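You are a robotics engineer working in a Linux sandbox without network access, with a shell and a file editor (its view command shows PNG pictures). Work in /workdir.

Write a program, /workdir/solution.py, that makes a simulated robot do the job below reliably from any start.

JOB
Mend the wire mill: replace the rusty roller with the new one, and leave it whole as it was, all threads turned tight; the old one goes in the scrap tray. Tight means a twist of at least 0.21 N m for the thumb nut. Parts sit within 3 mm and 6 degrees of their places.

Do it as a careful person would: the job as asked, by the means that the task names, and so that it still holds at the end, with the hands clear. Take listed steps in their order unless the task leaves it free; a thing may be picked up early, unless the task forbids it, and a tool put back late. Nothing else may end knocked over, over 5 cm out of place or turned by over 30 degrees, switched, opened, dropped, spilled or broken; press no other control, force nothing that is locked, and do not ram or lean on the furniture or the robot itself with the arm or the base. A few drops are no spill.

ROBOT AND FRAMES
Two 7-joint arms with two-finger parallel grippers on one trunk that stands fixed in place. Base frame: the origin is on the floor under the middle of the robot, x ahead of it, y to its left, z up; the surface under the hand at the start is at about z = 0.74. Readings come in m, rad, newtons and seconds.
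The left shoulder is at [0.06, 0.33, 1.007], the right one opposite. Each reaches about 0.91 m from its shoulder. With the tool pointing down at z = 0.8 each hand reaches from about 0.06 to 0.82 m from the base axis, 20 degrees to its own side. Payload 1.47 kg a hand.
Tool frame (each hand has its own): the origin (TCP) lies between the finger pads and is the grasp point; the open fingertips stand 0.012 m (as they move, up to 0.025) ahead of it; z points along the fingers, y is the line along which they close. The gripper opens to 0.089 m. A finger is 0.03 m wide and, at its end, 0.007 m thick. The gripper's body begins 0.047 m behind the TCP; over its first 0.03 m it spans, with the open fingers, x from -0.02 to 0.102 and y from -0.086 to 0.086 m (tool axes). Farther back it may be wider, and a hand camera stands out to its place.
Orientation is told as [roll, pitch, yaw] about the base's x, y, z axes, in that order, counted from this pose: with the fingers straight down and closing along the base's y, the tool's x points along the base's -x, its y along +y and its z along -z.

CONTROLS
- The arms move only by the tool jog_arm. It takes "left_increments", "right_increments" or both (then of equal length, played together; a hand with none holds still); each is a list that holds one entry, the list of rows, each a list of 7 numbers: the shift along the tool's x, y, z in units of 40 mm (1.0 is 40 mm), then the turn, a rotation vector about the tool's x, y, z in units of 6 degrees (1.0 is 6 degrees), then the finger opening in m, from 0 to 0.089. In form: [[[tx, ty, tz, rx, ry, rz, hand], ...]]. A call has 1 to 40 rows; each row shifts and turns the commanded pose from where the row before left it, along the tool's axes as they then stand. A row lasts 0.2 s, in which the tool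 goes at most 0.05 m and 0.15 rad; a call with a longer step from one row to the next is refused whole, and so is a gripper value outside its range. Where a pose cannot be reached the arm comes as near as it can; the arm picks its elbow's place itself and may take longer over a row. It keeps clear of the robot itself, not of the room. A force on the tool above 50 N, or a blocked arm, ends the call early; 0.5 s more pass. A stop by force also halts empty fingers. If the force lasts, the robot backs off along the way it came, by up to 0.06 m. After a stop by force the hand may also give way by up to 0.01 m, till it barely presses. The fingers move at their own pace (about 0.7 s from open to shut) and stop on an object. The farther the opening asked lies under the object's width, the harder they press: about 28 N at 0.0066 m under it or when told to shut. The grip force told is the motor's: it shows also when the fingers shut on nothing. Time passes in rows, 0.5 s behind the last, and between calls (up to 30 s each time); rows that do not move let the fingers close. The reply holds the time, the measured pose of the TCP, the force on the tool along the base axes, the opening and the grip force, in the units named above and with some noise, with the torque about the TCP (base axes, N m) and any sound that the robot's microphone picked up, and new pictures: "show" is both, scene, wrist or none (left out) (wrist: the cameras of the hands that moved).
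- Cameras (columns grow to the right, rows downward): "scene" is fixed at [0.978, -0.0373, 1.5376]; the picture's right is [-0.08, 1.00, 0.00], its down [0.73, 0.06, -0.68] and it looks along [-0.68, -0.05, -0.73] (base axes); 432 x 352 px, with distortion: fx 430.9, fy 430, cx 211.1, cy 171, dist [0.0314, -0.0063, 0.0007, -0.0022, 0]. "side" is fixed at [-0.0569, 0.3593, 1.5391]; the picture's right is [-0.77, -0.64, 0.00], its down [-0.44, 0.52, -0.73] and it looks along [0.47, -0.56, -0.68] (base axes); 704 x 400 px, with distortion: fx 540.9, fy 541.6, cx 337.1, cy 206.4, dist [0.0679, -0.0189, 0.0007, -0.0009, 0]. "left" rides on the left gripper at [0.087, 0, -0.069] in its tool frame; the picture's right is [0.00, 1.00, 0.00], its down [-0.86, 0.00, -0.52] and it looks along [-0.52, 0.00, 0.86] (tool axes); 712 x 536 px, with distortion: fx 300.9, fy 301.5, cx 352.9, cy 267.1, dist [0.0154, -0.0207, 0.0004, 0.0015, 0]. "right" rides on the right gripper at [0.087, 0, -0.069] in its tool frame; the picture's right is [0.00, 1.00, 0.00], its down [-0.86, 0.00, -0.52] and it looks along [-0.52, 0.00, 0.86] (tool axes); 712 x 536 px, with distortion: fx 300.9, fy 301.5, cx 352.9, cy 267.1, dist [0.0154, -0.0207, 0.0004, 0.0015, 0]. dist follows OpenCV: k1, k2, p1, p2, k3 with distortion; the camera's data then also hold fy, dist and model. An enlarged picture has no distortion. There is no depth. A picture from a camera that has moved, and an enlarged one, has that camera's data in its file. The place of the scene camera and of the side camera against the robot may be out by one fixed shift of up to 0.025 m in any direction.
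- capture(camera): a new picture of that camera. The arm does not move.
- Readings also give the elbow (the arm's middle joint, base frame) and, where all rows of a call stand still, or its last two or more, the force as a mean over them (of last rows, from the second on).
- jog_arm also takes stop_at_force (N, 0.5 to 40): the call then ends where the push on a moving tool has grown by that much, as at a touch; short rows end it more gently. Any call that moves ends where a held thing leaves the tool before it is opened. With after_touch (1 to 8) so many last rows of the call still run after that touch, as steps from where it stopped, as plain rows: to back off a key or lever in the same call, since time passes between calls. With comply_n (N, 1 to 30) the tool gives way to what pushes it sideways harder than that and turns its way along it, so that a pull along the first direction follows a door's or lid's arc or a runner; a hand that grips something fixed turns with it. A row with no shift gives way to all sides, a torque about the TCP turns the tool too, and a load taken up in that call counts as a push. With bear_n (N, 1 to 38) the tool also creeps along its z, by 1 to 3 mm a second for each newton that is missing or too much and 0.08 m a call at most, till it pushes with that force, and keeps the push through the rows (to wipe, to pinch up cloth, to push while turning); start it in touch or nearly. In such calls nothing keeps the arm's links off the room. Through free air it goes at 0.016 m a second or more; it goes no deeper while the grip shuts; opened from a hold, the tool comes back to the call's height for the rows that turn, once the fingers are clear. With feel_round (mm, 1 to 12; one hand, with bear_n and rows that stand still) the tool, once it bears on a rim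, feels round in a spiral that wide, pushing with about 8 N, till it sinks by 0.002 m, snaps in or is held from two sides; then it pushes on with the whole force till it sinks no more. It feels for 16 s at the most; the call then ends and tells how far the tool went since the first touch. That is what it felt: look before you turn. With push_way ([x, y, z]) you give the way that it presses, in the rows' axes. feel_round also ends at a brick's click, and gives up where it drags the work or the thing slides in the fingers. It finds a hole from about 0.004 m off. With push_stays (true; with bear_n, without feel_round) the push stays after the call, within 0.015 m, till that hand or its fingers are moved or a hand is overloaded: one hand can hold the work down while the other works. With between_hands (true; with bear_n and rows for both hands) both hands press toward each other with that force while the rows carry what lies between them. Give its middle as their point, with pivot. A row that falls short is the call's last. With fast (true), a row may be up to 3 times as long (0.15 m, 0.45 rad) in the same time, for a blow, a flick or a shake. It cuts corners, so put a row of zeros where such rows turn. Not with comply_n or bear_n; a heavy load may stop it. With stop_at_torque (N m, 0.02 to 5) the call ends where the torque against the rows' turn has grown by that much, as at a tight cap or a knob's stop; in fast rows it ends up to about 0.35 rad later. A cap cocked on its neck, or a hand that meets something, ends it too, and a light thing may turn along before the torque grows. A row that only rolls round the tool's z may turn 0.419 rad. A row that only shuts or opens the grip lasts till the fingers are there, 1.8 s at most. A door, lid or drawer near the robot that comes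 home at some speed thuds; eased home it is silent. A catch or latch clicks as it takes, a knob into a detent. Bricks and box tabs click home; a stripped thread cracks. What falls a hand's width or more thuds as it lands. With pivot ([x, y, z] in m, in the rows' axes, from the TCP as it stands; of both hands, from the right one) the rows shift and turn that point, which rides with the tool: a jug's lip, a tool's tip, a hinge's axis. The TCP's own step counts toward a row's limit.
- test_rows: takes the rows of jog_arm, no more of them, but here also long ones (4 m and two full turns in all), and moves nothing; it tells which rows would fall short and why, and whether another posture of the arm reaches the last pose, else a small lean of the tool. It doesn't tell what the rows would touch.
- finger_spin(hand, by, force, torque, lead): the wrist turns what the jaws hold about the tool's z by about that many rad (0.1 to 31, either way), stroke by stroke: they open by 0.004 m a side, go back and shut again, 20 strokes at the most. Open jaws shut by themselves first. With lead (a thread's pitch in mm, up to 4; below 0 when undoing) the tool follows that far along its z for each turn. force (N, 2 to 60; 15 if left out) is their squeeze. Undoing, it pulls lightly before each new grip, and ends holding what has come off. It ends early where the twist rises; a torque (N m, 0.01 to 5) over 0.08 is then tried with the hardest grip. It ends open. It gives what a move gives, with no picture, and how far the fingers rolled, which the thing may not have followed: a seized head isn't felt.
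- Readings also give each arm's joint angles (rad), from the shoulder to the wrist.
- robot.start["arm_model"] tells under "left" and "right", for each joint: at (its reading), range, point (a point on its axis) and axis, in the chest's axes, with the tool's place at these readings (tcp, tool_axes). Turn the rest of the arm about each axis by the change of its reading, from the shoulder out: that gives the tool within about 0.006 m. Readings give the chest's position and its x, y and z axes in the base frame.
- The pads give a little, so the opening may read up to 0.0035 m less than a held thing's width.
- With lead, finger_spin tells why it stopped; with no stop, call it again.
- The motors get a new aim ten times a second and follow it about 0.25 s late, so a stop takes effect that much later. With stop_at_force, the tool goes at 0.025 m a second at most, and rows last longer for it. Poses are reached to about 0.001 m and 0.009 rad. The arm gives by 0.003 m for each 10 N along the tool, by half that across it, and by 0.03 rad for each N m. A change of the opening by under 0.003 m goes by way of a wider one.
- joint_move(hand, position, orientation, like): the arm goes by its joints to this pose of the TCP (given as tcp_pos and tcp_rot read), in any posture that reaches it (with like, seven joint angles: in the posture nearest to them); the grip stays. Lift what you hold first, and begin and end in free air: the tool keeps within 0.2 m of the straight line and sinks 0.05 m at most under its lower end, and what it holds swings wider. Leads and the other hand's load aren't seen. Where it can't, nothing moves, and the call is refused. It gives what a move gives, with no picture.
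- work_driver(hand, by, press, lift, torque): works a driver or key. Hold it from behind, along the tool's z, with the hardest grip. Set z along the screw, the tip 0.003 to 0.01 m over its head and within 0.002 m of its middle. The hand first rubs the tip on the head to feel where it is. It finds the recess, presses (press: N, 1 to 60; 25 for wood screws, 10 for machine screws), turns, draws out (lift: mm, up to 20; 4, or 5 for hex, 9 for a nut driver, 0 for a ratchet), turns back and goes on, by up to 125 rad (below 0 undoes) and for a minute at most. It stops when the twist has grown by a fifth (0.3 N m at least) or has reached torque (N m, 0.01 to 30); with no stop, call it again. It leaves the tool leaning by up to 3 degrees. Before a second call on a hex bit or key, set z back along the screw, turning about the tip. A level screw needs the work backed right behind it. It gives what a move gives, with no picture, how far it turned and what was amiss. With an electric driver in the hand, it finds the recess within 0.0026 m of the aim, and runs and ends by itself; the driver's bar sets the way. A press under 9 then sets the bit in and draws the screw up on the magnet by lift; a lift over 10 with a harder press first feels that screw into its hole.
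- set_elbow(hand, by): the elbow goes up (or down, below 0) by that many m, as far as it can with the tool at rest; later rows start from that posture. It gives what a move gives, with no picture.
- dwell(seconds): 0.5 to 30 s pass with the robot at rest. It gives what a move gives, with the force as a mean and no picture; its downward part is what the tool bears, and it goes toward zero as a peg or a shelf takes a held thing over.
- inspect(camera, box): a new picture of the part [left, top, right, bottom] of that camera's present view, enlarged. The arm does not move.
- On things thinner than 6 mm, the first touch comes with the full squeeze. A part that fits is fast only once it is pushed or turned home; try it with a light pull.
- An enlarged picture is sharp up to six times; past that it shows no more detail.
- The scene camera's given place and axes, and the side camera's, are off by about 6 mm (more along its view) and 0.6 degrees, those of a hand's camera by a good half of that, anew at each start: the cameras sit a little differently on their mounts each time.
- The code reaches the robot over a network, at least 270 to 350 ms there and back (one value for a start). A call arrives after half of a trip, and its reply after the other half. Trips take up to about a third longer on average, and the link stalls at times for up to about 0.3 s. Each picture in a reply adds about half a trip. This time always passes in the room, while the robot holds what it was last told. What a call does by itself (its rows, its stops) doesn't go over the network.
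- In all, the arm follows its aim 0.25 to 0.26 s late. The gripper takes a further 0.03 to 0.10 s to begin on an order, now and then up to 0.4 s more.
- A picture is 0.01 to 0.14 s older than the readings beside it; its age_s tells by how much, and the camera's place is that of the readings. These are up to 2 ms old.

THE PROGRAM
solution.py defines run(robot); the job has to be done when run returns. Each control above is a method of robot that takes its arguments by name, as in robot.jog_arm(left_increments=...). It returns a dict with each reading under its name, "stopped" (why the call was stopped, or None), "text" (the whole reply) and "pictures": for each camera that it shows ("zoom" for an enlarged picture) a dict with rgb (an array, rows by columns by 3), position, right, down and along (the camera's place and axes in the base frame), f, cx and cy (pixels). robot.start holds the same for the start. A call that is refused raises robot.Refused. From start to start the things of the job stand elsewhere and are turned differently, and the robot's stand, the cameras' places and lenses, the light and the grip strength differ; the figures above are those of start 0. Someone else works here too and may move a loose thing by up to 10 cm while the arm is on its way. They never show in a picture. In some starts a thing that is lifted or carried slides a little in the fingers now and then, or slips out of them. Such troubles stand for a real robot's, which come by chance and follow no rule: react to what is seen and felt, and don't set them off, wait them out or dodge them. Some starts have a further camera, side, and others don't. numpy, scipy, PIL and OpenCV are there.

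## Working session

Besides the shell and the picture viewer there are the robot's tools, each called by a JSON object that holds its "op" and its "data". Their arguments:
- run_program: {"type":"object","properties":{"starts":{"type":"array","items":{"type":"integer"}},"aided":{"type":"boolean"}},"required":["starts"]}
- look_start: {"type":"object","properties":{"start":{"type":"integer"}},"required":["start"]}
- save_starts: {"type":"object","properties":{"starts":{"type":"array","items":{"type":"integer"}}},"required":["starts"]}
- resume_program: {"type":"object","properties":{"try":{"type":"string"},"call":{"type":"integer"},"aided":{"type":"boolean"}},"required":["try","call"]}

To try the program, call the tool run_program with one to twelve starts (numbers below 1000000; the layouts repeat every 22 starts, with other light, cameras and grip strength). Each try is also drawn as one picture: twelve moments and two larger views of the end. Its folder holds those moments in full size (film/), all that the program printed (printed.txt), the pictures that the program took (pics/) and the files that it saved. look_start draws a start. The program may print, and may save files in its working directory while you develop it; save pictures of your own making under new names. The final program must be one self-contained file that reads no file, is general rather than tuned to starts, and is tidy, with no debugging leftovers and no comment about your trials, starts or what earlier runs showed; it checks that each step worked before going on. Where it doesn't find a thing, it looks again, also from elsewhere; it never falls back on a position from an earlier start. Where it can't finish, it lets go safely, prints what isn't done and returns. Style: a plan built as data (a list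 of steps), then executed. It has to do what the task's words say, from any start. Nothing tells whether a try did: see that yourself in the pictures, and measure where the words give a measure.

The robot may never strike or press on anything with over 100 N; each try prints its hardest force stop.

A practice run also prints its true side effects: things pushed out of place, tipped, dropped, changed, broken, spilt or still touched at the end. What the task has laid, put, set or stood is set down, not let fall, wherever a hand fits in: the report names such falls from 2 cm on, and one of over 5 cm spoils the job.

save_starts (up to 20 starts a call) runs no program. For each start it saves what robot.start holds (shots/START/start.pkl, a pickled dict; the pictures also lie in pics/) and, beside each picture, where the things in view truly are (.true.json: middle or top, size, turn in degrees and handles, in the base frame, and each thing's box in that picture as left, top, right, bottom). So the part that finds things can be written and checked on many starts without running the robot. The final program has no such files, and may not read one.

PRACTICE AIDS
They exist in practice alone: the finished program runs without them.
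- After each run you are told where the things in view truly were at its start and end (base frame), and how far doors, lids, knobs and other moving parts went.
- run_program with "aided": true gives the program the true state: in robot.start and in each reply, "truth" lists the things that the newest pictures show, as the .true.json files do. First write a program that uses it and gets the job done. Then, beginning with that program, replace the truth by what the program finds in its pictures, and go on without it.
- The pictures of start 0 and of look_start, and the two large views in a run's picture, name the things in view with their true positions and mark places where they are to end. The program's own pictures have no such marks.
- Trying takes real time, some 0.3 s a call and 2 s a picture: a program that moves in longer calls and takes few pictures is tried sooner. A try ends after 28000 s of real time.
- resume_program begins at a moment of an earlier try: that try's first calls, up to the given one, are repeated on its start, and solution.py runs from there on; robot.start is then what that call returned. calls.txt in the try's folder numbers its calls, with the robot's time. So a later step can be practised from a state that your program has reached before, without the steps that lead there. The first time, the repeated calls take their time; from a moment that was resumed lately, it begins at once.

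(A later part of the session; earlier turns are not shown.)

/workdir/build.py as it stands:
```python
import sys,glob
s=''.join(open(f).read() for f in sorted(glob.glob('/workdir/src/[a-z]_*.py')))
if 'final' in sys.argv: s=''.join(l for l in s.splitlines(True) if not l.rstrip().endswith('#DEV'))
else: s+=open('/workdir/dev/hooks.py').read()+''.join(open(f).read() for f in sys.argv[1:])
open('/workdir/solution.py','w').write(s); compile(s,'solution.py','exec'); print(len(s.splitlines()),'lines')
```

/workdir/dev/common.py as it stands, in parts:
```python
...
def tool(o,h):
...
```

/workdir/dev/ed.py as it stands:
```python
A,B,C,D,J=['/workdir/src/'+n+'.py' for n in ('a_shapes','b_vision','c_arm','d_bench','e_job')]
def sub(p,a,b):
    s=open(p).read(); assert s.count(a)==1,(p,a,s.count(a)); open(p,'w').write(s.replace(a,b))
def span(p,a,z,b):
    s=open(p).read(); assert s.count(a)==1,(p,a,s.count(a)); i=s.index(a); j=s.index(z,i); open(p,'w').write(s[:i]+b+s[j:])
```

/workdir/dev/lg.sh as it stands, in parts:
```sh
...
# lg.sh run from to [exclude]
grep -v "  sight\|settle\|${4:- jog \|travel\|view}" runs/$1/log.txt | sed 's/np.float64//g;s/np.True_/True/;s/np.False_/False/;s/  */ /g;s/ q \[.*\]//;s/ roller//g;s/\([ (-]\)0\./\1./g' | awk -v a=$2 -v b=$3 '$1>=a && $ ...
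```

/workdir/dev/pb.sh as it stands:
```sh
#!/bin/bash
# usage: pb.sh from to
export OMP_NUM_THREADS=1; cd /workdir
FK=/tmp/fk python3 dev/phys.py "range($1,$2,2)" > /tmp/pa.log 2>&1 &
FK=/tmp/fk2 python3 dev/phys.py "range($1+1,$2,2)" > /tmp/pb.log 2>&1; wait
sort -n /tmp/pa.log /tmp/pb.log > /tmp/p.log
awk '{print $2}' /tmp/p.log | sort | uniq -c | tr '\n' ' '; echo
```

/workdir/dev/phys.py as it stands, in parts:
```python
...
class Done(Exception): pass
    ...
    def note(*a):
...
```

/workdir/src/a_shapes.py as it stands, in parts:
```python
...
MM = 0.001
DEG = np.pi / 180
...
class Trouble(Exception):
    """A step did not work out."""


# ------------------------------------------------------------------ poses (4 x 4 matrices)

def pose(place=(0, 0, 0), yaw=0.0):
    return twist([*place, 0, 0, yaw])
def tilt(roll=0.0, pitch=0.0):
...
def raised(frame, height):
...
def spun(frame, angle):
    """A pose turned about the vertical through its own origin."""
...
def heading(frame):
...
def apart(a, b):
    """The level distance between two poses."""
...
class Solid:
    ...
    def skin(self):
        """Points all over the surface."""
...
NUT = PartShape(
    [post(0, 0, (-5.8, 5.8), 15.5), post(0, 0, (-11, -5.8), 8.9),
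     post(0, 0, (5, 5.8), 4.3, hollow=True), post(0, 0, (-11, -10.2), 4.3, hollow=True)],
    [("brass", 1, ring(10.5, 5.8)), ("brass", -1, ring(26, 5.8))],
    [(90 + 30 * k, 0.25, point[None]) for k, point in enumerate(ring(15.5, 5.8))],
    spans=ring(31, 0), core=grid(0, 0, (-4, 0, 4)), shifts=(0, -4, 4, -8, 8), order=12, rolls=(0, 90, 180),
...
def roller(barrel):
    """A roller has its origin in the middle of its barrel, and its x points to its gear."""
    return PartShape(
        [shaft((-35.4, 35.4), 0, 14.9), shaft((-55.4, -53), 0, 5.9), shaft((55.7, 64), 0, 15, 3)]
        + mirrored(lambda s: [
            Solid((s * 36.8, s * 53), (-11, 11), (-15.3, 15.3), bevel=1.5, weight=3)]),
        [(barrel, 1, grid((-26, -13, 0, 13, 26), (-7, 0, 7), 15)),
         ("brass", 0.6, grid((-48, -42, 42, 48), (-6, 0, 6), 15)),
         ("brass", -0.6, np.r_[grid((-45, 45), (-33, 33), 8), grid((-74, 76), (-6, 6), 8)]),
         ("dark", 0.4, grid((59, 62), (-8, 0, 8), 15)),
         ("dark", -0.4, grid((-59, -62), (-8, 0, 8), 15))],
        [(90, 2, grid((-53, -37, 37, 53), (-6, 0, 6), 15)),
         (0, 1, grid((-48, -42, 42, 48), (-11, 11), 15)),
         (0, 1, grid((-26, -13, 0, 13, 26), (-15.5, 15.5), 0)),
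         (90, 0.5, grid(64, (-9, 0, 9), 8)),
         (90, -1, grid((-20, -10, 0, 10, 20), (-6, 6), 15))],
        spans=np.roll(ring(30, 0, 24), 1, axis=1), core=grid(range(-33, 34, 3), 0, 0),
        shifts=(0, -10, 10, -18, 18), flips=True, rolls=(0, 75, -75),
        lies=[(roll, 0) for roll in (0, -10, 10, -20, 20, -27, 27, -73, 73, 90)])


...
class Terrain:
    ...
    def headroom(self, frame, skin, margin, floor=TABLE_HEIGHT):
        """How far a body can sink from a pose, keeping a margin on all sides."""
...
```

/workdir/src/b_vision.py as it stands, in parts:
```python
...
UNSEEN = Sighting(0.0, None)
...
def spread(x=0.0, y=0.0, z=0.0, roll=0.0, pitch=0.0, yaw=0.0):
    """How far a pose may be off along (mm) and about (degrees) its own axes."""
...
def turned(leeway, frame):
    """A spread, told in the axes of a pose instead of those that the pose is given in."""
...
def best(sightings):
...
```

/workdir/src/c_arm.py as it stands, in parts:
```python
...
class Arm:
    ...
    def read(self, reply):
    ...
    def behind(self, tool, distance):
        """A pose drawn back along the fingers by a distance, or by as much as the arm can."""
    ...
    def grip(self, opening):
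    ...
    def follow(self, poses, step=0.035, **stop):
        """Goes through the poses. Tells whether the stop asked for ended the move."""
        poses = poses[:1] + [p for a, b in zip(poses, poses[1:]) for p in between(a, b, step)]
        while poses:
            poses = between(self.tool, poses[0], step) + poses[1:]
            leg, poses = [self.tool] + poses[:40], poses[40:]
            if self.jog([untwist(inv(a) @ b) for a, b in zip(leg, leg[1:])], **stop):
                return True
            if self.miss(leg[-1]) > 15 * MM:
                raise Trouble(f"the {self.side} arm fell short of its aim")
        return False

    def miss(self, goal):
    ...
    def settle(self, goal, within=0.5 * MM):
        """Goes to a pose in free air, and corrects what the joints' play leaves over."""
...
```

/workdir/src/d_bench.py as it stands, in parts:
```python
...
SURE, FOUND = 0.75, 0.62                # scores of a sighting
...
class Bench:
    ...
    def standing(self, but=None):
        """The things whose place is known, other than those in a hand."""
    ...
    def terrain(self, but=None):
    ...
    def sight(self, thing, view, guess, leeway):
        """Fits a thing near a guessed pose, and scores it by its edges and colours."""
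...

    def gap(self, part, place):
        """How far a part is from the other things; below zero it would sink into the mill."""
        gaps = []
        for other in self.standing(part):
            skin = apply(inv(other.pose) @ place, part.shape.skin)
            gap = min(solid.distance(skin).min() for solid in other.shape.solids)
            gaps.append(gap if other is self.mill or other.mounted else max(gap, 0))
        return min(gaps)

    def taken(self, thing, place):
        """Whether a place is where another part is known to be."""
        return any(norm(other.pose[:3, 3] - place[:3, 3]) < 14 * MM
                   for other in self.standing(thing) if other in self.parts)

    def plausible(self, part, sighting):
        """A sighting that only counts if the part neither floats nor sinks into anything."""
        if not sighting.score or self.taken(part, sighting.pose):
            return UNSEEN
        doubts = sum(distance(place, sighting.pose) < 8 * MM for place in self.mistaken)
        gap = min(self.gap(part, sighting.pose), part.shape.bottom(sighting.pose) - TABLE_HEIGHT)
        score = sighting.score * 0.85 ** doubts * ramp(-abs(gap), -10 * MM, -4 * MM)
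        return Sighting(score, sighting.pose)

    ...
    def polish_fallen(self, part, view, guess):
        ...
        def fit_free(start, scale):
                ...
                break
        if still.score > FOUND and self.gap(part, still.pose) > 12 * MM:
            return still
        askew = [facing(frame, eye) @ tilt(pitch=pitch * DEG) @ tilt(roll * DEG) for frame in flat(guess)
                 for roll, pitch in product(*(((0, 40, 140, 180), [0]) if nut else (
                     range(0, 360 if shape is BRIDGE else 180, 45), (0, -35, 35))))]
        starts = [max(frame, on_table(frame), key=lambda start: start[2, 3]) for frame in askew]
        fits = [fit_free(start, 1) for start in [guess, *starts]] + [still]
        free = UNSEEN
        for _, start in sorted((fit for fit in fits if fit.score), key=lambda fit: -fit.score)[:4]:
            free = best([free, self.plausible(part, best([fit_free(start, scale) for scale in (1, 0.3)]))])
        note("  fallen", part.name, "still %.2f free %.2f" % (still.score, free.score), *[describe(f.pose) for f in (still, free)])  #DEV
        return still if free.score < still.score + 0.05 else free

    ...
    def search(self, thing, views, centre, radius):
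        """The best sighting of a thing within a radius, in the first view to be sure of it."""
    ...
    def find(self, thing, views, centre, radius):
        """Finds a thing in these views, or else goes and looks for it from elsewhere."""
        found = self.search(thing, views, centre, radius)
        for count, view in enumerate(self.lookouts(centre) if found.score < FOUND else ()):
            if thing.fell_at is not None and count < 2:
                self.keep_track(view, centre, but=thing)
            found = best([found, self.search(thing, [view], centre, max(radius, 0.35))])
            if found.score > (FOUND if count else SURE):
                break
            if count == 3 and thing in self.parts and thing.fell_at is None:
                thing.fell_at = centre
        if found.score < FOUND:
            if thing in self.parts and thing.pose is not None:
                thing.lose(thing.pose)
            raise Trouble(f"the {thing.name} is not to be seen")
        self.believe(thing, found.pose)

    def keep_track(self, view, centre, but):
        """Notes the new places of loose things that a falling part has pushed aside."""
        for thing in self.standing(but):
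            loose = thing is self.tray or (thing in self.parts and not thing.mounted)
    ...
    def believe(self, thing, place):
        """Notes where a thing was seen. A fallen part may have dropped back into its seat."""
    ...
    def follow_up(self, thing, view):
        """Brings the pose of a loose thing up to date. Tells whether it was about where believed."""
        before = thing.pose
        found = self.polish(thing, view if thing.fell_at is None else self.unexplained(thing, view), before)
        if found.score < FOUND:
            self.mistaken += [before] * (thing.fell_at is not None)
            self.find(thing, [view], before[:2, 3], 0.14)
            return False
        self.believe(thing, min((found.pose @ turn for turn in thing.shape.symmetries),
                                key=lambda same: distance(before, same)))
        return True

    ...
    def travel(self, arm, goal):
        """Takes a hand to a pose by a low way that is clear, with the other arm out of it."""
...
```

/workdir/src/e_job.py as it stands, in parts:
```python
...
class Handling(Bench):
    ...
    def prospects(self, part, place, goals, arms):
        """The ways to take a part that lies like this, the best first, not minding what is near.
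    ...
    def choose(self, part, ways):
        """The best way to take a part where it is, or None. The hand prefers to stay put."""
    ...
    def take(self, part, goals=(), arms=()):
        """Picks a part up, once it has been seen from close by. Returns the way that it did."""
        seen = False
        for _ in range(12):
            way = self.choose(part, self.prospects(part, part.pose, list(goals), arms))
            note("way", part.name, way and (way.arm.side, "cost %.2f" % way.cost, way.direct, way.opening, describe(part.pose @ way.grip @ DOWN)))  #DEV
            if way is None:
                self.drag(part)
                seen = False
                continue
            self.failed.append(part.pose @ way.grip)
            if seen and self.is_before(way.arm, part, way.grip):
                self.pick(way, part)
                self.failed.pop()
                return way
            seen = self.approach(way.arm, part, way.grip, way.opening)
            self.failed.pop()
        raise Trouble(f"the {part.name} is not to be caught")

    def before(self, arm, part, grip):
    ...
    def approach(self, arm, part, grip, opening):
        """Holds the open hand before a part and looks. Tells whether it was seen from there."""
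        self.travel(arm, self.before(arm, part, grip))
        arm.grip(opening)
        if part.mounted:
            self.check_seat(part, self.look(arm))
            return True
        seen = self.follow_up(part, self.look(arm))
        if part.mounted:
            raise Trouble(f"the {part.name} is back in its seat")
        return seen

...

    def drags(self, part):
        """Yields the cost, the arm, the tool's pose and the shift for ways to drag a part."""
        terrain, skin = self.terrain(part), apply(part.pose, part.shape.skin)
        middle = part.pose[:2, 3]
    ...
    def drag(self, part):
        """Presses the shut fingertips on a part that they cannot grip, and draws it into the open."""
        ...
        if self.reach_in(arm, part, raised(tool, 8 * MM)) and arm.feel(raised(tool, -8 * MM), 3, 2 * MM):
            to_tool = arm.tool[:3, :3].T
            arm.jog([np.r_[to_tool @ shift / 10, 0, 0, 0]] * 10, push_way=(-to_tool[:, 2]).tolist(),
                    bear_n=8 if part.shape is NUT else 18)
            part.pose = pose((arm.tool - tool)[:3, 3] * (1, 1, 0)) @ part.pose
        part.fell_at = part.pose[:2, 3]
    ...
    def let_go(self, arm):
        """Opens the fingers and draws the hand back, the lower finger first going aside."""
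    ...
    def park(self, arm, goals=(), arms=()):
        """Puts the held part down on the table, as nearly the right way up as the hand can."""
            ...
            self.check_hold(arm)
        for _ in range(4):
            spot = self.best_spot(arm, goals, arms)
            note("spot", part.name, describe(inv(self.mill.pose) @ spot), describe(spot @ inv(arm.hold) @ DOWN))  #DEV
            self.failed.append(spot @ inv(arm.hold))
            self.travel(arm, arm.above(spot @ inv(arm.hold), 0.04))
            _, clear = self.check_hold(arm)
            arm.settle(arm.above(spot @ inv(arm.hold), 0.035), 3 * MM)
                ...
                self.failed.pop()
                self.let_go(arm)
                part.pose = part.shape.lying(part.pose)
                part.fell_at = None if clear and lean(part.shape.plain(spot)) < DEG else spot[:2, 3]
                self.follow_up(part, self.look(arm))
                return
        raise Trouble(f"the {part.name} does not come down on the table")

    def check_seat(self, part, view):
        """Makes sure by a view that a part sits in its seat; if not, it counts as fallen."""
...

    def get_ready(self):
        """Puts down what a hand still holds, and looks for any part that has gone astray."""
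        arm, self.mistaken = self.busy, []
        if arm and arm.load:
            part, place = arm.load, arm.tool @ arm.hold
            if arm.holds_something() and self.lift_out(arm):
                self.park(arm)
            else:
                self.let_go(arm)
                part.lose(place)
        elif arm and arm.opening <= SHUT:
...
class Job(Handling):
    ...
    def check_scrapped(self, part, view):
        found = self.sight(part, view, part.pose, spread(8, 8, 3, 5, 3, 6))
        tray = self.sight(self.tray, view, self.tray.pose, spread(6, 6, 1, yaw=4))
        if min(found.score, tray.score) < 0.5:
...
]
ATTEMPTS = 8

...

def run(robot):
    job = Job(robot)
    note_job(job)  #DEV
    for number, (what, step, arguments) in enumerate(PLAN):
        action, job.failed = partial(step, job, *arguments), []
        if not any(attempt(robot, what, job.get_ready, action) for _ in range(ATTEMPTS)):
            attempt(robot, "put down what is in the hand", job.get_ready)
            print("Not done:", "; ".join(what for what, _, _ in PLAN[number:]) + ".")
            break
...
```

```bash
cd /workdir && export OMP_NUM_THREADS=1; grep -n "drag\|TROUBLE" runs/024_start25/log.txt | cut -c1-170; grep "bear_n" -B2 -A2 runs/024_start25/log.txt | sed 's/np.float64//g;s/  */ /g;s/ q \[.*\]//;s/\([ (-]\)0\./\1./g;s/.push_way.: \[[^]]*\]//' | cut -c1-260
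```

```text
132: 144.6 #49 TROUBLE unscrew the crank-side nut the crank-side nut slipped out of the left hand
339: 343.5 #140 TROUBLE lay the rusty roller in the scrap tray the rusty roller slipped out of the left hand
512: 349.3 #144 drag rusty roller left cost 1.47 (0.4389 0.0620 0.7945 y90 p-0 r0) [-0.   -0.05  0.  ]
563: 393.8 #151 TROUBLE lay the rusty roller in the scrap tray the left arm was stopped: stopped in row 10 (left hand): the force on the tool passed its limit at 54 N (th
569: 398.3 #154 drag rusty roller right cost 1.78 (0.4370 0.0623 0.7943 y-90 p-0 r5) [-0.   -0.05  0.  ]
619: 421.8 #158 drag rusty roller right cost 2.98 (0.4358 0.0522 0.7922 y-90 p-0 r0) [-0.   -0.05  0.  ]
671: 453.0 #166 TROUBLE lay the rusty roller in the scrap tray the right arm fell short of its aim
677: 457.3 #169 drag rusty roller left cost 2.88 (0.4443 0.0121 0.7966 y180 p20 r0) [0.   0.05 0.  ]
778: 497.6 #181 drag rusty roller left cost 2.36 (0.4492 0.0565 0.7975 y-165 p20 r0) [-0.   -0.05  0.  ]
 389.1 #149 jog l 14 {'stop_at_force': 5} [0.439, .0624, .8018] [ . -.1 90.3] F [-.1, .1, -.6] Tz -.02 w .0003 22.9 
 391.1 #150 jog l 8 {'stop_at_force': 3} [0.4394, .0618, .7946] [-.1 . 90.3] F [-.1, .5, -.1] Tz .0 w .0003 23.1 stopped in row 6 (left hand): the force on the tool changed by as much as was asked; the commanded pose now lies on the row's line, as far along as
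 393.8 #151 jog l 10 {, 'bear_n': 18} [0.4428, .0454, .7948] [-1.1 .5 93.6] F [0.1, -.5, .7] Tz .03 w .0003 .1 stops so far: 1, the hardest at 54 N | stopped in row 10 (left hand): the force on the tool passed its limit at 54 N (the readings are from after the
 393.8 #151 TROUBLE lay the rusty roller in the scrap tray the left arm was stopped: stopped in row 10 (left hand): the force on the tool passed its limit at 54 N (the readings are from after the stop); the commanded pose is now the measured one
 393.8 #151 ===== lay the rusty roller in the scrap tray
--
 446.6 #163 jog r 14 {'stop_at_force': 5} [0.4353, .0532, .8001] [ .1 -.2 -90.2] F [-.1, .0, -.4] Tz -.02 w .0 21.0 stops so far: 1, the hardest at 54 N
 448.5 #164 jog r 8 {'stop_at_force': 3} [0.4357, .0536, .7944] [ .2 -.1 -90.2] F [0.5, -.7, -.5] Tz .0 w .0 19.9 stops so far: 1, the hardest at 54 N | stopped in row 6 (right hand): the force on the tool changed by as much as was asked; the commanded pose no
 451.3 #165 jog r 10 {, 'bear_n': 18} [0.4396, .0121, .7944] [ 1.1 .7 -89.5] F [0.7, 7.3, 18.0] Tz .0 w .0 20.0 stops so far: 1, the hardest at 54 N
 453.0 #166 jog r 4 [0.4353, .0033, .8552] [ . -.1 -90.1] F [0.1, -.3, -.6] Tz -.01 w .0 20.6 stops so far: 1, the hardest at 54 N
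 453.0 #166 TROUBLE lay the rusty roller in the scrap tray the right arm fell short of its aim
--
 489.8 #176 jog l 14 {'stop_at_force': 5} [0.4466, .0117, .8026] [ .1 20. 179.7] F [-.4, -.3, -.1] Tz -.05 w .0 19.7 stops so far: 1, the hardest at 54 N
 491.6 #177 jog l 8 {'stop_at_force': 3} [0.4466, .0122, .7981] [ -.4 19.9 179.5] F [-.2, -1.4, 1.0] Tz .01 w .0 19.7 stops so far: 1, the hardest at 54 N | stopped in row 5 (left hand): the force on the tool changed by as much as was asked; the commanded pose
 494.4 #178 jog l 10 {, 'bear_n': 18} [0.4503, .0565, .7979] [ .3 20.6 179.9] F [1.2, -3.3, 18.0] Tz .03 w .0 21.7 stops so far: 1, the hardest at 54 N
 496.2 #179 jog l 4 [0.4205, .0606, .8576] [ -.5 19.8 179.7] F [0.8, -.6, -.4] Tz -.01 w .0 19.9 stops so far: 1, the hardest at 54 N
 497.6 #180 jog l 1 [0.4207, .0605, .8575] [ -.5 19.8 179.7] F [0.7, .2, .4] Tz -.04 w .0479 .1 stops so far: 1, the hardest at 54 N
--
 521.5 #186 jog l 14 {'stop_at_force': 5} [0.4496, .0555, .8053] [ . 19.9 -165.3] F [0.2, .0, -.9] Tz -.04 w .0 21.3 stops so far: 1, the hardest at 54 N
 523.6 #187 jog l 8 {'stop_at_force': 3} [0.4492, .0552, .7981] [ . 19.9 -165.3] F [-.6, -.2, -.3] Tz .03 w .0 20.6 stops so far: 1, the hardest at 54 N | stopped in row 6 (left hand): the force on the tool changed by as much as was asked; the commanded pose n
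 526.4 #188 jog l 10 {, 'bear_n': 18} [0.4528, .006, .7979] [ .1 20.4 -165.1] F [-1.0, 5.5, 18.9] Tz -.02 w .0 22.5 stops so far: 1, the hardest at 54 N
 528.2 #189 jog l 4 [0.4241, .0009, .8584] [ .1 20.4 -165.1] F [-.9, -.3, .3] Tz .0 w .0 21.4 stops so far: 1, the hardest at 54 N
 529.6 #190 jog l 1 [0.4239, .0006, .8584] [ .1 20.4 -165.1] F [-.2, -.6, .9] Tz .02 w .048 .0 stops so far: 1, the hardest at 54 N
```

```bash
cd /workdir && export OMP_NUM_THREADS=1; cat > /tmp/e.py <<'EOF'
exec(open('/workdir/dev/ed.py').read())
sub(A,"(0, -10, 10, -20, 20, -27, 27, -73, 73, 90)","(0, -10, 10, -20, 20, -27, 27, -34, 34, -73, 73, 90)")
sub(A,'''    """A step did not work out."""
''','''    """A step did not work out."""


class Missing(Trouble):
    """A thing was not to be seen from any side."""
''')
sub(D,'raise Trouble(f"the {thing.name} is not to be seen")','raise Missing(f"the {thing.name} is not to be seen")')
span(D,"        return any(norm(other.pose[:3, 3] - place[:3, 3]) < 14","\n    def plausible",'''        return any(norm(other.pose[:3, 3] - place[:3, 3]) < (24 if other.shape is thing.shape else 14) * MM
                   for other in self.standing(thing) if other in self.parts)
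''')
span(D,"        free = UNSEEN\n","        note(\"  fallen\"",'''        fits = [best([fit_free(fit.pose, scale) for scale in (1, 0.3)])
                for fit in sorted(fits, key=lambda fit: -fit.score)[:4] if fit.score]
        if best(fits).score:
            ray = (best(fits).pose[:3, 3] - eye) / norm(best(fits).pose[:3, 3] - eye)
            fits += [fit_free(pose(ray * depth * MM) @ best(fits).pose, 0.4) for depth in (-24, -12, 12, 24)]
        free = best([self.plausible(part, fit) for fit in fits])
''')
span(D,"        if found.score < FOUND:\n            self.mistaken","        self.believe(thing, min(",'''        if found.score < FOUND:
            found = self.search(thing, [view], before[:2, 3], 0.14)
            if found.score < FOUND:
                self.mistaken.append(before)
                self.find(thing, [], before[:2, 3], 0.14)
            else:
                self.believe(thing, found.pose)
            return False
''')
sub(J,'''            if way is None:
                self.drag(part)
''','''            if way is None:
                self.make_room(part)
''')
sub(J,'''            seen = self.approach(way.arm, part, way.grip, way.opening)
            self.failed.pop()
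''','''            doubts = len(self.mistaken)
            seen = self.approach(way.arm, part, way.grip, way.opening)
            if len(self.mistaken) == doubts:
                self.failed.pop()
''')
sub(J,'''    def drags(self, part):''','''    def make_room(self, part):
        """Lays aside a loose part that crowds this one; if there is none, drags this one away."""
        for other in self.standing(part):
            if (other in self.parts and not other.mounted and apart(other.pose, self.tray.pose) > 0.04
                    and self.gap(part, part.pose, [other]) < 0.02
                    and self.choose(other, self.prospects(other, other.pose, [], ()))):
                return self.park(self.take(other).arm)
        return self.drag(part)

    def drags(self, part):''')
sub(D,'''    def gap(self, part, place):''','''    def gap(self, part, place, others=None):''')
sub(D,"        for other in self.standing(part):\n            skin =","        for other in others or self.standing(part):\n            skin =")
span(J,"            to_tool = arm.tool[:3, :3].T","            part.pose = pose((arm.tool - tool)",'''            pressed = raised(arm.tool, -(3 if part.shape is NUT else 5) * MM)
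            arm.follow([pressed, pose(shift) @ pressed], 5 * MM, stop_at_force=22)
''')
sub(C,'''            if self.miss(leg[-1]) > 15 * MM:
                raise Trouble(f"the {self.side} arm fell short of its aim")''','''            if self.miss(leg[-1]) > 15 * MM:
                raise Trouble(f"the {self.side} arm fell short of its aim")''')
sub(J,'''                self.park(arm)
            else:
                self.let_go(arm)''','''                self.park(arm)
                part.fell_at = part.pose[:2, 3]
            else:
                self.let_go(arm)''')
span(J,"ATTEMPTS = 8","\n\ndef run(robot)",'''ATTEMPTS = 8                            # at one step
SEARCHES = 2                            # all round, for a thing that is missing


def attempt(robot, what, *actions):
    """Runs actions. If they do not work, prints why and returns that trouble."""
    note("=====", what)  #DEV
    try:
        for action in actions:
            action()
    except (Trouble, robot.Refused) as trouble:
        print(f"Could not {what}: {trouble}.")
        note("TROUBLE", what, trouble)  #DEV
        return trouble
    return None


def carry_out(robot, job, what, action):
    """Tries a step till it has worked. Tells whether it has."""
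    job.failed, searches = [], 0
    for _ in range(ATTEMPTS):
        trouble = attempt(robot, what, job.get_ready, action)
        searches += isinstance(trouble, Missing)
        if trouble is None or searches == SEARCHES:
            break
    return trouble is None
''')
span(J,"        action, job.failed = partial","            print(\"Not done",'''        if not carry_out(robot, job, what, partial(step, job, *arguments)):
            attempt(robot, "put down what is in the hand", job.free_hand)
''')
span(J,"    def get_ready(self):","        if arm and arm.load:",'''    def free_hand(self):
        """Puts down what a hand still holds, or notes that it has lost it."""
        arm = self.busy
''')
sub(J,'''            self.let_go(arm)
        for part in self.parts:
''','''            self.let_go(arm)

    def get_ready(self):
        """Frees the hand, and looks for any part that has gone astray."""
        self.mistaken = []
        self.free_hand()
        for part in self.parts:
''')
EOF
python3 /tmp/e.py; python3 build.py; time dev/pb.sh 0 50; grep -v " ok " /tmp/p.log | cut -c1-200;  grep -v "drags 0" /tmp/p.log | cut -c1-160
```

```text
2123 lines
      1 CAP       2 floor       1 held      46 ok 
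7 floor L19 s9 crank-s ( 174   63 -43320) lean  90 t 0 parks 0 drags 0 hard 0 cpu 0
16 floor L3 s1 crank-s (-446 -114 -1432) lean 111 t 0 parks 0 drags 0 hard 0 cpu 0
38 held L10 s7 grooved (  -2    2 123) lean  15 t 0 parks 0 drags 0 hard 0 cpu 0
41 CAP L7 s8 bridge (   7  -42  34) lean  57 t 902 parks 0 drags 38 hard 34 cpu 115 the # is not to be caught
3 ok L15 s1 crank-s ( -89   62  16) lean  90 t 120 parks 1 drags 1 hard 23 cpu 24
5 ok L7 s10 other n (-183   62   6) lean 180 t 118 parks 2 drags 1 hard 29 cpu 30
41 CAP L7 s8 bridge (   7  -42  34) lean  57 t 902 parks 0 drags 38 hard 34 cpu 115 the # is not to be caught
42 ok L2 s9 crank-s ( 198  -70  11) lean   0 t 83 parks 0 drags 1 hard 28 cpu 11
real	5m46.286s
user	8m36.902s
sys	0m1.306s
```

```bash
cd /workdir && export OMP_NUM_THREADS=1; cat > /tmp/e.py <<'EOF'
exec(open('/workdir/dev/ed.py').read())
span(J,"            pressed = raised(arm.tool","            part.pose = pose((arm.tool - tool)",'''            arm.follow([raised(arm.tool, -(3 if part.shape is NUT else 5) * MM)])
            arm.follow([pose(shift) @ arm.tool], 5 * MM, stop_at_force=20)
''')
EOF
python3 /tmp/e.py; python3 build.py; python3 dev/phys.py "[41,3,5,42]" v | grep -v "=====\|put in\|hold" | sed 's/ roller//;s/\([ (-]\)0\./\1./g;s/np.float64//' | cut -c1-160 | awk 'NR<25 || / L[0-9]+ s/'
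```

```text
2123 lines
   7.3 way bridge None   T (.0067 -.0418 .0343 y0 p1 r57)
   7.3 drag bridge right cost 2.96 (.6368 .1031 .8196 y-120 p40 r0) [ .019 -.046  .   ]   T (.0067 -.0418 .0343 y0 p1 r57)
  39.4 way bridge None   T (.0071 -.0418 .0344 y0 p2 r57)
  39.4 drag bridge left cost 3.12 (.6335 .1005 .8121 y135 p-0 r-25) [ .019 -.046  .   ]   T (.0071 -.0418 .0344 y0 p2 r57)
  71.1 way bridge None   T (.0072 -.0417 .0342 y0 p2 r58)
  71.1 drag bridge left cost 3.54 (.6335 .1061 .8181 y-165 p40 r0) [ .019 -.046  .   ]   T (.0072 -.0417 .0342 y0 p2 r58)
  90.9 way bridge None   T (.0075 -.0415 .0342 y-0 p2 r58)
  90.9 drag bridge right cost 3.22 (.6307 .1041 .8156 y-75 p-0 r25) [ .019 -.046  .   ]   T (.0075 -.0415 .0342 y-0 p2 r58)
 121.6 way bridge None   T (.0083 -.0413 .0340 y-0 p2 r59)
 121.6 drag bridge left cost 3.48 (.6308 .1116 .8145 y75 p-0 r-25) [ .019 -.046  .   ]   T (.0083 -.0413 .0340 y-0 p2 r59)
 149.0 way bridge None   T (.0098 -.0412 .0339 y-0 p2 r62)
 149.0 drag bridge right cost 4.15 (.6384 .0959 .8134 y-30 p-0 r25) [-.   -.05  .  ]   T (.0098 -.0412 .0339 y-0 p2 r62)
 178.9 way bridge None   T (.0099 -.0412 .0339 y-0 p2 r61)
 178.9 drag bridge right cost 4.55 (.6420 .0957 .8125 y165 p-0 r-25) [-.   -.05  .  ]   T (.0099 -.0412 .0339 y-0 p2 r61)
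 201.0 way bridge None   T (.0187 -.0489 .0302 y-2 p0 r95)
 201.0 drag bridge left cost 5.07 (.6375 .0921 .8143 y161 p40 r-7) [ .019 -.046  .   ]   T (.0187 -.0489 .0302 y-2 p0 r95)
 229.7 way bridge None   T (.0299 -.0514 .0301 y-2 p1 r104)
 229.7 drag bridge left cost 4.25 (.6391 .0843 .8087 y90 p-0 r-25) [ .035 -.035  .   ]   T (.0299 -.0514 .0301 y-2 p1 r104)
 247.8 way bridge ('right', 'cost 23.36', np.False_, (.022), '(.6736 .0523 .7834 y-43 p31 r13)')   T (.0372 -.0514 .0300 y-2 p0 r100)
 263.8 way bridge None   T (.0372 -.0514 .0300 y-2 p0 r100)
 263.8 drag bridge right cost 4.20 (.6450 .0779 .8080 y-75 p-0 r25) [ .035 -.035  .   ]   T (.0372 -.0514 .0300 y-2 p0 r100)
 282.5 way bridge None   T (.0417 -.0513 .0300 y-3 p0 r97)
 282.5 drag bridge right cost 4.48 (.6588 .0721 .8158 y-90 p40 r0) [ .019 -.046  .   ]   T (.0417 -.0513 .0300 y-3 p0 r97)
 299.7 TROUBLE the bridge is not to be caught   T (.0458 -.0524 .0299 y-4 p1 r104)
41 ok L7 s8 bridge (   7  -42  34) lean  57 t 401 parks 2 drags 11 hard 41 cpu 52 the # is not to be caught
3 ok L15 s1 crank-s ( -89   62  16) lean  90 t 121 parks 1 drags 1 hard 22 cpu 14
5 ok L7 s10 other n (-183   62   6) lean 180 t 124 parks 2 drags 1 hard 33 cpu 19
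42 ok L2 s9 crank-s ( 198  -70  11) lean   0 t 83 parks 0 drags 1 hard 29 cpu 11
```

```bash
cd /workdir && export OMP_NUM_THREADS=1; cat > /tmp/e.py <<'EOF'
exec(open('/workdir/dev/ed.py').read())
span(J,"            arm.follow([pose(shift) @ arm.tool]","            part.pose = pose((arm.tool - tool)",'''            for _ in range(4):
                rest = (tool - arm.tool)[:3, 3] * (1, 1, 0) + shift
                if not arm.follow([pose(rest) @ arm.tool], 5 * MM, stop_at_force=15):
                    break
                arm.follow([raised(arm.tool, 2.5 * MM)])
''')
EOF
python3 /tmp/e.py; python3 build.py; (python3 dev/phys.py "[41,3,5,42]" > /tmp/a & python3 dev/phys.py "range(50,60)" >/tmp/b; wait); cat /tmp/a /tmp/b | cut -c1-160
```

```text
2127 lines
41 ok L7 s8 bridge (   7  -42  34) lean  57 t 584 parks 7 drags 10 hard 53 cpu 74 the # is not to be caught the left arm was stopped: force
3 ok L15 s1 crank-s ( -89   62  16) lean  90 t 118 parks 1 drags 1 hard 23 cpu 14
5 ok L7 s10 other n (-183   62   6) lean 180 t 122 parks 2 drags 1 hard 27 cpu 18
42 ok L2 s9 crank-s ( 198  -70  11) lean   0 t 85 parks 0 drags 1 hard 30 cpu 11
50 ok L13 s5 rusty r (   8   10 126) lean  54 t 97 parks 0 drags 0 hard 10 cpu 18 the # is not seen in the scrap tray
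51 ok L16 s6 new rol (-119  -69  21) lean  88 t 91 parks 1 drags 0 hard 9 cpu 13
52 ok L21 s4 grooved (-203  -19  15) lean   0 t 37 parks 0 drags 0 hard 8 cpu 3
53 ok L11 s9 crank-s (  50 -126  16) lean  90 t 84 parks 1 drags 0 hard 4 cpu 9
54 FAIL L14 s1 crank-s (  44   80  11) lean   0 t 12 parks 0 drags 0 hard 1 cpu 21 no hand can get at the #
55 ok L21 s4 grooved (-166  -13  15) lean   0 t 38 parks 0 drags 0 hard 9 cpu 3
56 ok L16 s2 other n (-150  -72  11) lean   0 t 48 parks 0 drags 0 hard 3 cpu 6
57 ok L2 s5 rusty r ( 119  -69  15) lean   0 t 34 parks 0 drags 0 hard 10 cpu 5
58 ok L1 s5 rusty r (   2   -7 129) lean  22 t 74 parks 0 drags 0 hard 10 cpu 9 the # is not seen in the scrap tray
59 ok L13 s6 new rol (-149 -108  15) lean  88 t 89 parks 1 drags 0 hard 14 cpu 9
```

```bash
cd /workdir && export OMP_NUM_THREADS=1; python3 dev/phys.py "[41,50]" v | grep -v "=====\|put in\|None" | sed 's/ roller//;s/\([ (-]\)0\./\1./g;s/np.float64//;s/np.False_/F/;s/np.True_/T/;s/  */ /g' | cut -c1-190 | awk '$1>230 || /rusty/ || / L[0-9]+ s/'
```

```text
 245.1 way bridge ('left', 'cost 13.74', F, (.029), '(.6669 .0392 .7847 y122 p0 r-33)') T (.0633 -.0587 .0276 y-11 p7 r123)
 250.6 way crank-side nut ('left', 'cost 6.38', F, (.041), '(.6523 -.0121 .7675 y45 p-0 r0)') T (.0633 -.0587 .0276 y-11 p7 r123)
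 256.3 way crank-side nut ('left', 'cost 4.89', F, (.048), '(.6515 -.0124 .7675 y43 p0 r-0)') T (.0633 -.0587 .0276 y-11 p7 r123)
 264.5 spot crank-side nut (.1000 -.1550 .0110 y88 p-0 r0) (.6202 -.0438 .7674 y43 p-0 r0) T (.0633 -.0587 .0276 y-11 p7 r123)
 267.2 hold crank-side nut .90 [-8.901 .165 16.761 .152 -.309 -.008] T (.0633 -.0587 .0276 y-11 p7 r123)
 272.2 lowered True (.6260 -.0383 .7507 y43 p-0 r-0) -.3 T (.0633 -.0587 .0276 y-11 p7 r123)
 276.1 drag bridge left cost 1.94 (.6682 .0558 .8098 y60 p-0 r0) [-. -.05 . ] T (.0633 -.0586 .0276 y-11 p7 r123)
 294.9 drag bridge right cost 2.35 (.6680 .0561 .8009 y-120 p20 r0) [-. -.05 . ] T (.0659 -.0632 .0249 y-14 p9 r167)
 328.2 TROUBLE the bridge is not to be caught T (.0715 -.0682 .0241 y-14 p11 r178)
 328.2 way bridge ('left', 'cost 34.58', F, (.042), '(.6805 .0241 .7850 y120 p0 r4)') T (.0715 -.0682 .0241 y-14 p11 r178)
 344.8 way bridge ('left', 'cost 32.31', F, (.042), '(.6804 .0245 .7813 y120 p-0 r3)') T (.0715 -.0682 .0241 y-14 p11 r178)
 351.7 hold bridge .90 [-22.728 -.16 17.365 -.509 169.398 -.325] T (.0717 -.0679 .0241 y-15 p11 r177)
 351.7 spot bridge (.1000 -.2150 .0060 y0 p0 r-180) (.5972 -.0943 .7672 y135 p11 r-0) T (.0717 -.0679 .0241 y-15 p11 r177)
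 355.7 hold bridge .90 [-22.403 -.075 17.829 -.266 169.34 -.302] T (.0991 -.2149 .0444 y0 p-1 r-180)
 360.8 lowered True (.5836 -.0807 .7459 y-45 p0 r180) -.3 T (.0995 -.2151 .0060 y0 p-0 r-180)
 364.7 way bridge ('left', 'cost 19.66', F, (.049), '(.5779 -.0746 .7703 y136 p32 r0)') T (.0995 -.2151 .0060 y0 p0 r-180)
 368.6 way bridge ('left', 'cost 18.66', F, (.049), '(.5777 -.0744 .7703 y134 p32 r0)') T (.0995 -.2151 .0060 y0 p0 r-180)
 375.6 hold bridge .90 [ -5.631 .02 25.202 .566 148.138 .509] T (.0995 -.2148 .0060 y0 p0 r180)
 375.6 spot bridge (.2050 -.0350 .0060 y60 p-0 r-180) (.7769 -.0298 .7704 y-165 p32 r0) T (.0995 -.2148 .0060 y0 p0 r180)
 379.3 hold bridge .90 [ -5.665 .017 24.859 -.055 148.164 -.124] T (.2065 -.0362 .0445 y59 p0 r180)
 384.3 lowered True (.7852 -.0277 .7463 y15 p-0 r180) .3 T (.2049 -.0350 .0060 y61 p0 r-180)
 389.2 way bridge ('left', 'cost 20.25', F, (.049), '(.7747 -.0303 .7697 y-164 p45 r0)') T (.2050 -.0350 .0060 y61 p0 r-180)
 392.9 way bridge ('left', 'cost 19.24', F, (.049), '(.7743 -.0319 .7697 y-165 p45 r0)') T (.2050 -.0350 .0060 y61 p-0 r-180)
 398.8 hold bridge .90 [ -8.736 -.036 24.785 -.595 135.281 -.309] T (.2058 -.0356 .0060 y60 p-0 r-180)
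 398.8 spot bridge (.1000 -.0950 .0947 y105 p90 r180) (.6564 -.0163 .8459 y60 p-45 r-1) T (.2058 -.0356 .0060 y60 p-0 r-180)
 406.2 hold bridge .90 [ -8.757 -.099 24.821 -.199 135.026 -.055] T (.0996 -.0940 .1329 y104 p89 r-87)
 411.1 lowered True (.6687 .0041 .8350 y60 p90 r51) .3 T (.1000 -.0948 .0947 y105 p90 r-39)
 415.8 way bridge ('left', 'cost 19.64', F, (.049), '(.6635 -.0057 .8344 y57 p-45 r0)') T (.1001 -.0947 .0947 y105 p90 r0)
 419.7 way bridge ('left', 'cost 19.94', F, (.049), '(.6631 -.0080 .8488 y61 p-45 r0)') T (.1001 -.0947 .0947 y105 p90 r0)
 422.5 way bridge ('left', 'cost 8.33', F, (.049), '(.6729 .0124 .8803 y-118 p-32 r0)') T (.1001 -.0947 .0947 y105 p90 r0)
 435.9 way bridge ('left', 'cost 19.98', F, (.049), '(.6608 -.0061 .8488 y-122 p45 r-0)') T (.1001 -.0947 .0947 y105 p90 r0)
 440.2 way bridge ('left', 'cost 18.98', F, (.049), '(.6603 -.0076 .8488 y-121 p45 r-0)') T (.1001 -.0947 .0947 y105 p90 r0)
 447.0 hold bridge .90 [ .501 .184 20.454 166.138 .004 -68.634] T (.0993 -.0949 .0948 y104 p90 r-103)
 447.0 spot bridge (.1000 -.0950 .0947 y104 p90 r-1) (.6608 -.0086 .8488 y-121 p45 r-0) T (.0993 -.0949 .0948 y104 p90 r-103)
 449.1 hold bridge .90 [ .4 -.147 20.236 -166.086 -.452 69.35 ] T (.0995 -.0953 .1330 y104 p90 r117)
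 453.9 lowered True (.6686 .0041 .8350 y59 p90 r57) .3 T (.1001 -.0949 .0948 y104 p90 r-147)
 458.9 way bridge ('left', 'cost 19.93', F, (.049), '(.6609 -.0092 .8488 y61 p-45 r0)') T (.1007 -.0954 .0947 y104 p90 r-0)
 474.6 way bridge ('left', 'cost 8.36', F, (.049), '(.6740 .0145 .8803 y-120 p-32 r-0)') T (.1007 -.0954 .0947 y104 p90 r-0)
 487.5 TROUBLE the left arm was stopped: force T (.1013 -.0950 .0948 y103 p90 r90)
 487.5 way bridge ('left', 'cost 11.54', F, (.049), '(.6740 .0145 .8803 y-120 p-32 r-0)') T (.1013 -.0950 .0948 y103 p90 r90)
 489.2 TROUBLE the left arm was stopped: force T (.1015 -.0947 .0949 y102 p89 r90)
 489.2 way bridge ('left', 'cost 14.71', F, (.049), '(.6740 .0145 .8803 y-120 p-32 r-0)') T (.1015 -.0947 .0949 y102 p89 r90)
 490.8 TROUBLE the left arm was stopped: force T (.1001 -.0946 .0947 y101 p90 r-90)
 490.8 way bridge ('left', 'cost 17.89', F, (.049), '(.6740 .0145 .8803 y-120 p-32 r-0)') T (.1001 -.0946 .0947 y101 p90 r-90)
 492.5 TROUBLE the left arm was stopped: force T (.1004 -.0942 .0948 y99 p90 r90)
 492.5 way bridge ('left', 'cost 19.96', F, (.049), '(.6616 -.0069 .8488 y60 p-45 r0)') T (.1004 -.0942 .0948 y99 p90 r90)
 505.1 way bridge ('left', 'cost 19.65', F, (.049), '(.6640 -.0059 .8344 y56 p-45 r0)') T (.1001 -.0943 .0947 y99 p90 r0)
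 512.0 hold bridge .90 [ -8.3 .071 8.397 .005 134.888 .654] T (.1013 -.0941 .0947 y101 p90 r132)
 512.0 spot bridge (.0400 -.2000 .0947 y101 p90 r-0) (.5454 -.0376 .8348 y56 p-45 r0) T (.1013 -.0941 .0947 y101 p90 r132)
 515.2 hold bridge .90 [ -8.091 -.192 8.141 .418 135.421 .407] T (.0403 -.2000 .1331 y101 p90 r171)
 520.3 lowered True (.5517 -.0276 .8347 y56 p90 r-77) -.1 T (.0397 -.1999 .0948 y101 p89 r38)
 525.3 way bridge ('left', 'cost 8.49', F, (.049), '(.5595 -.0147 .8730 y-127 p-45 r0)') T (.0390 -.1994 .0947 y101 p90 r0)
 538.2 way bridge ('left', 'cost 7.49', F, (.049), '(.5606 -.0154 .8730 y-126 p-45 r-0)') T (.0390 -.1994 .0947 y101 p90 r0)
 544.1 hold bridge .90 [ 17.272 -.222 37.162 -68.265 2.473 165.824] T (.0392 -.1993 .0947 y101 p90 r82)
 544.1 spot bridge (.0250 -.2150 .0100 y-5 p-0 r-0) (.5052 .0011 .7642 y129 p45 r-2) T (.0392 -.1993 .0947 y101 p90 r82)
 549.9 hold bridge .90 [ 16.871 .306 37.585 -68.148 1.881 166.031] T (.0253 -.2151 .0477 y-5 p1 r0)
 553.6 lowered True (.5308 -.0278 .7535 y-50 p-0 r-0) 3.5 T (.0251 -.2146 .0135 y-5 p1 r0)
 558.5 way bridge ('left', 'cost 1.03', T, (.049), '(.5313 -.0269 .7665 y132 p-0 r0)') T (.0248 -.2145 .0100 y-4 p0 r0)
 563.2 way bridge ('left', 'cost .03', T, (.049), '(.5298 -.0276 .7665 y132 p-0 r-0)') T (.0248 -.2145 .0100 y-4 p0 r0)
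 574.0 hold bridge .90 [ .505 .418 16.757 .507 .195 -179.925] T (-.0005 -.0003 .1651 y-0 p-0 r-0)
41 ok L7 s8 bridge ( 7 -42 34) lean 57 t 584 parks 7 drags 10 hard 53 cpu 81 the # is not to be caught the left arm was stopped: force
 9.9 way rusty ('right', 'cost 1.78', T, (.047), '(.6304 -.0284 .8826 y-80 p0 r5)') T (.0083 .0098 .1259 y9 p-6 r-54)
 18.6 way rusty ('right', 'cost .84', T, (.047), '(.6285 -.0306 .8824 y-81 p-0 r5)') T (.0082 .0098 .1259 y8 p-6 r-54)
 31.7 hold rusty .90 [ 1.51 -.281 16.546 59.267 -5.637 3.557] T (.2229 -.1349 .0714 y-0 p2 r-59)
 41.1 TROUBLE the rusty is not seen in the scrap tray T (.2243 -.1292 .0189 y0 p-0 r-80)
 49.1 way rusty ('right', 'cost 2.74', T, (.04), '(.4907 -.2444 .7742 y-89 p0 r9)') T (.2243 -.1292 .0189 y0 p-0 r-81)
 58.6 way rusty ('right', 'cost 1.65', T, (.04), '(.4882 -.2448 .7753 y-90 p-0 r8)') T (.2243 -.1291 .0189 y0 p-0 r-81)
 77.4 hold rusty .90 [ .234 .304 16.632 88.792 .248 .087] T (.2245 -.1350 .0686 y-0 p1 r-89)
50 ok L13 s5 rusty r ( 8 10 126) lean 54 t 97 parks 0 drags 0 hard 10 cpu 19 the # is not seen in the scrap tray
```

```bash
cd /workdir && export OMP_NUM_THREADS=1; cat > /tmp/e.py <<'EOF'
exec(open('/workdir/dev/ed.py').read())
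sub(J,'''        found = self.sight(part, view, part.pose, spread(8, 8, 3, 5, 3, 6))
''','''        found = best([self.sight(part, view, part.pose @ tilt(roll * DEG),
                                 turned(spread(8, 10, 3, 8, 3, 6), spun(part.pose, -heading(part.pose))))
                      for roll in (0, -20, 20, -40, 40)])
''')
EOF
python3 /tmp/e.py; python3 build.py; python3 dev/phys.py "[41]" v | grep FORCE | cut -c1-330
```

```text
2129 lines
 486.7 FORCE [ -0.  -2. -66.] rows 17 stop None None row [13.3  5.4 18.4  0.   0.   0. ] [('world:table', 'bridge:40', 53, [115.0, -86.0, -0.0]), ('world:table', 'bridge:40', 19, [118.0, -97.0, -0.0]), ('bridge:40', 'f1:54', 56, [116.0, -85.0, 189.0])] follow travel approach   T (.1007 -.0954 .0947 y104 p90 r0)
 488.3 FORCE [  0.  -1. -66.] rows 5 stop None None row [13.5  5.5 18.6  0.   0.   0. ] [('world:table', 'bridge:40', 56, [115.0, -86.0, -0.0]), ('world:table', 'bridge:40', 15, [117.0, -97.0, -0.0]), ('bridge:40', 'f1:54', 55, [115.0, -85.0, 189.0])] follow travel approach   T (.1013 -.0950 .0948 y103 p90 r90)
 490.0 FORCE [  0.  -1. -66.] rows 5 stop None None row [13.5  5.5 18.6  0.   0.   0. ] [('world:table', 'bridge:40', 58, [115.0, -86.0, -0.0]), ('world:table', 'bridge:40', 14, [117.0, -97.0, -0.0]), ('bridge:40', 'f1:54', 55, [115.0, -85.0, 189.0])] follow travel approach   T (.1015 -.0947 .0949 y102 p89 r90)
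 491.6 FORCE [  0.  -1. -66.] rows 5 stop None None row [13.5  5.5 18.6  0.   0.   0. ] [('world:table', 'bridge:40', 71, [115.0, -86.0, -0.0]), ('bridge:40', 'f1:54', 54, [116.0, -85.0, 189.0])] follow travel approach   T (.1001 -.0946 .0947 y101 p90 r-90)
```

```bash
cd /workdir && export OMP_NUM_THREADS=1; cat > /tmp/e.py <<'EOF'
exec(open('/workdir/dev/ed.py').read())
sub(J,'''        self.travel(arm, self.before(arm, part, grip))
        arm.grip(opening)
''','''        before = self.before(arm, part, grip)
        starts = [arm.behind(before, back) for back in (0, 0.03, 0.06, 0.09)]
        self.travel(arm, next((start for start in starts if self.terrain().headroom(
            start, arm.skin(), 6 * MM) > 0), before))
        arm.grip(opening)
        arm.settle(before, 10 * MM)
''')
EOF
python3 /tmp/e.py; python3 build.py; (PLACE='bridge:tilt(rng.choice([90,180])*DEG)' dev/pb.sh 0 10; cut -c1-190 /tmp/p.log;  PLACE='nut:tilt(rng.choice([90,180])*DEG)' dev/pb.sh 0 10; cut -c1-190 /tmp/p.log)
```

```text
2133 lines
      1 FAIL       9 ok 
0 ok L15 s8 bridge (-226  -85   6) lean 180 t 107 parks 3 drags 0 hard 9 cpu 15
1 ok L18 s8 bridge (-183  -55   2) lean 177 t 122 parks 2 drags 0 hard 9 cpu 16
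2 ok L15 s8 bridge (-197  -87  16) lean  90 t 66 parks 1 drags 0 hard 8 cpu 8
3 ok L15 s8 bridge (-192  -32  16) lean  90 t 62 parks 1 drags 0 hard 9 cpu 8
4 ok L11 s8 bridge (-191  -15  16) lean  90 t 66 parks 1 drags 0 hard 23 cpu 8
5 ok L7 s8 bridge (-218  -97  16) lean  90 t 61 parks 1 drags 0 hard 9 cpu 8
6 ok L16 s8 bridge (-184  -38   6) lean 180 t 109 parks 2 drags 0 hard 9 cpu 8
7 FAIL L19 s8 bridge (-160  -23   1) lean 177 t 10 parks 0 drags 0 hard 3 cpu 50 no hand can get at the #
8 ok L9 s8 bridge (-181 -107   6) lean 180 t 85 parks 2 drags 0 hard 9 cpu 7
9 ok L16 s8 bridge (-154 -117   6) lean 180 t 118 parks 2 drags 0 hard 9 cpu 8
     10 ok 
0 ok L17 s9 crank-s (-163  -55  16) lean  90 t 94 parks 1 drags 0 hard 5 cpu 10
1 ok L1 s9 crank-s (-180  -54   6) lean 180 t 366 parks 4 drags 0 hard 5 cpu 47
2 ok L17 s9 crank-s (-197  -87  15) lean  90 t 56 parks 1 drags 0 hard 5 cpu 8
3 ok L15 s9 crank-s (-192  -32  15) lean  90 t 89 parks 1 drags 0 hard 5 cpu 12
4 ok L11 s10 other n (-191  -15  15) lean  90 t 58 parks 1 drags 0 hard 5 cpu 9
5 ok L9 s10 other n (-198 -114  15) lean  90 t 61 parks 1 drags 0 hard 4 cpu 5
6 ok L20 s10 other n (-184  -38   6) lean 180 t 274 parks 2 drags 0 hard 5 cpu 27
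7 ok L19 s10 other n (-159  -24   6) lean 180 t 107 parks 2 drags 0 hard 5 cpu 10
8 ok L11 s10 other n (-181 -107   6) lean 180 t 82 parks 2 drags 0 hard 5 cpu 13
9 ok L20 s9 crank-s (-154 -117   6) lean 180 t 83 parks 2 drags 0 hard 5 cpu 8
```

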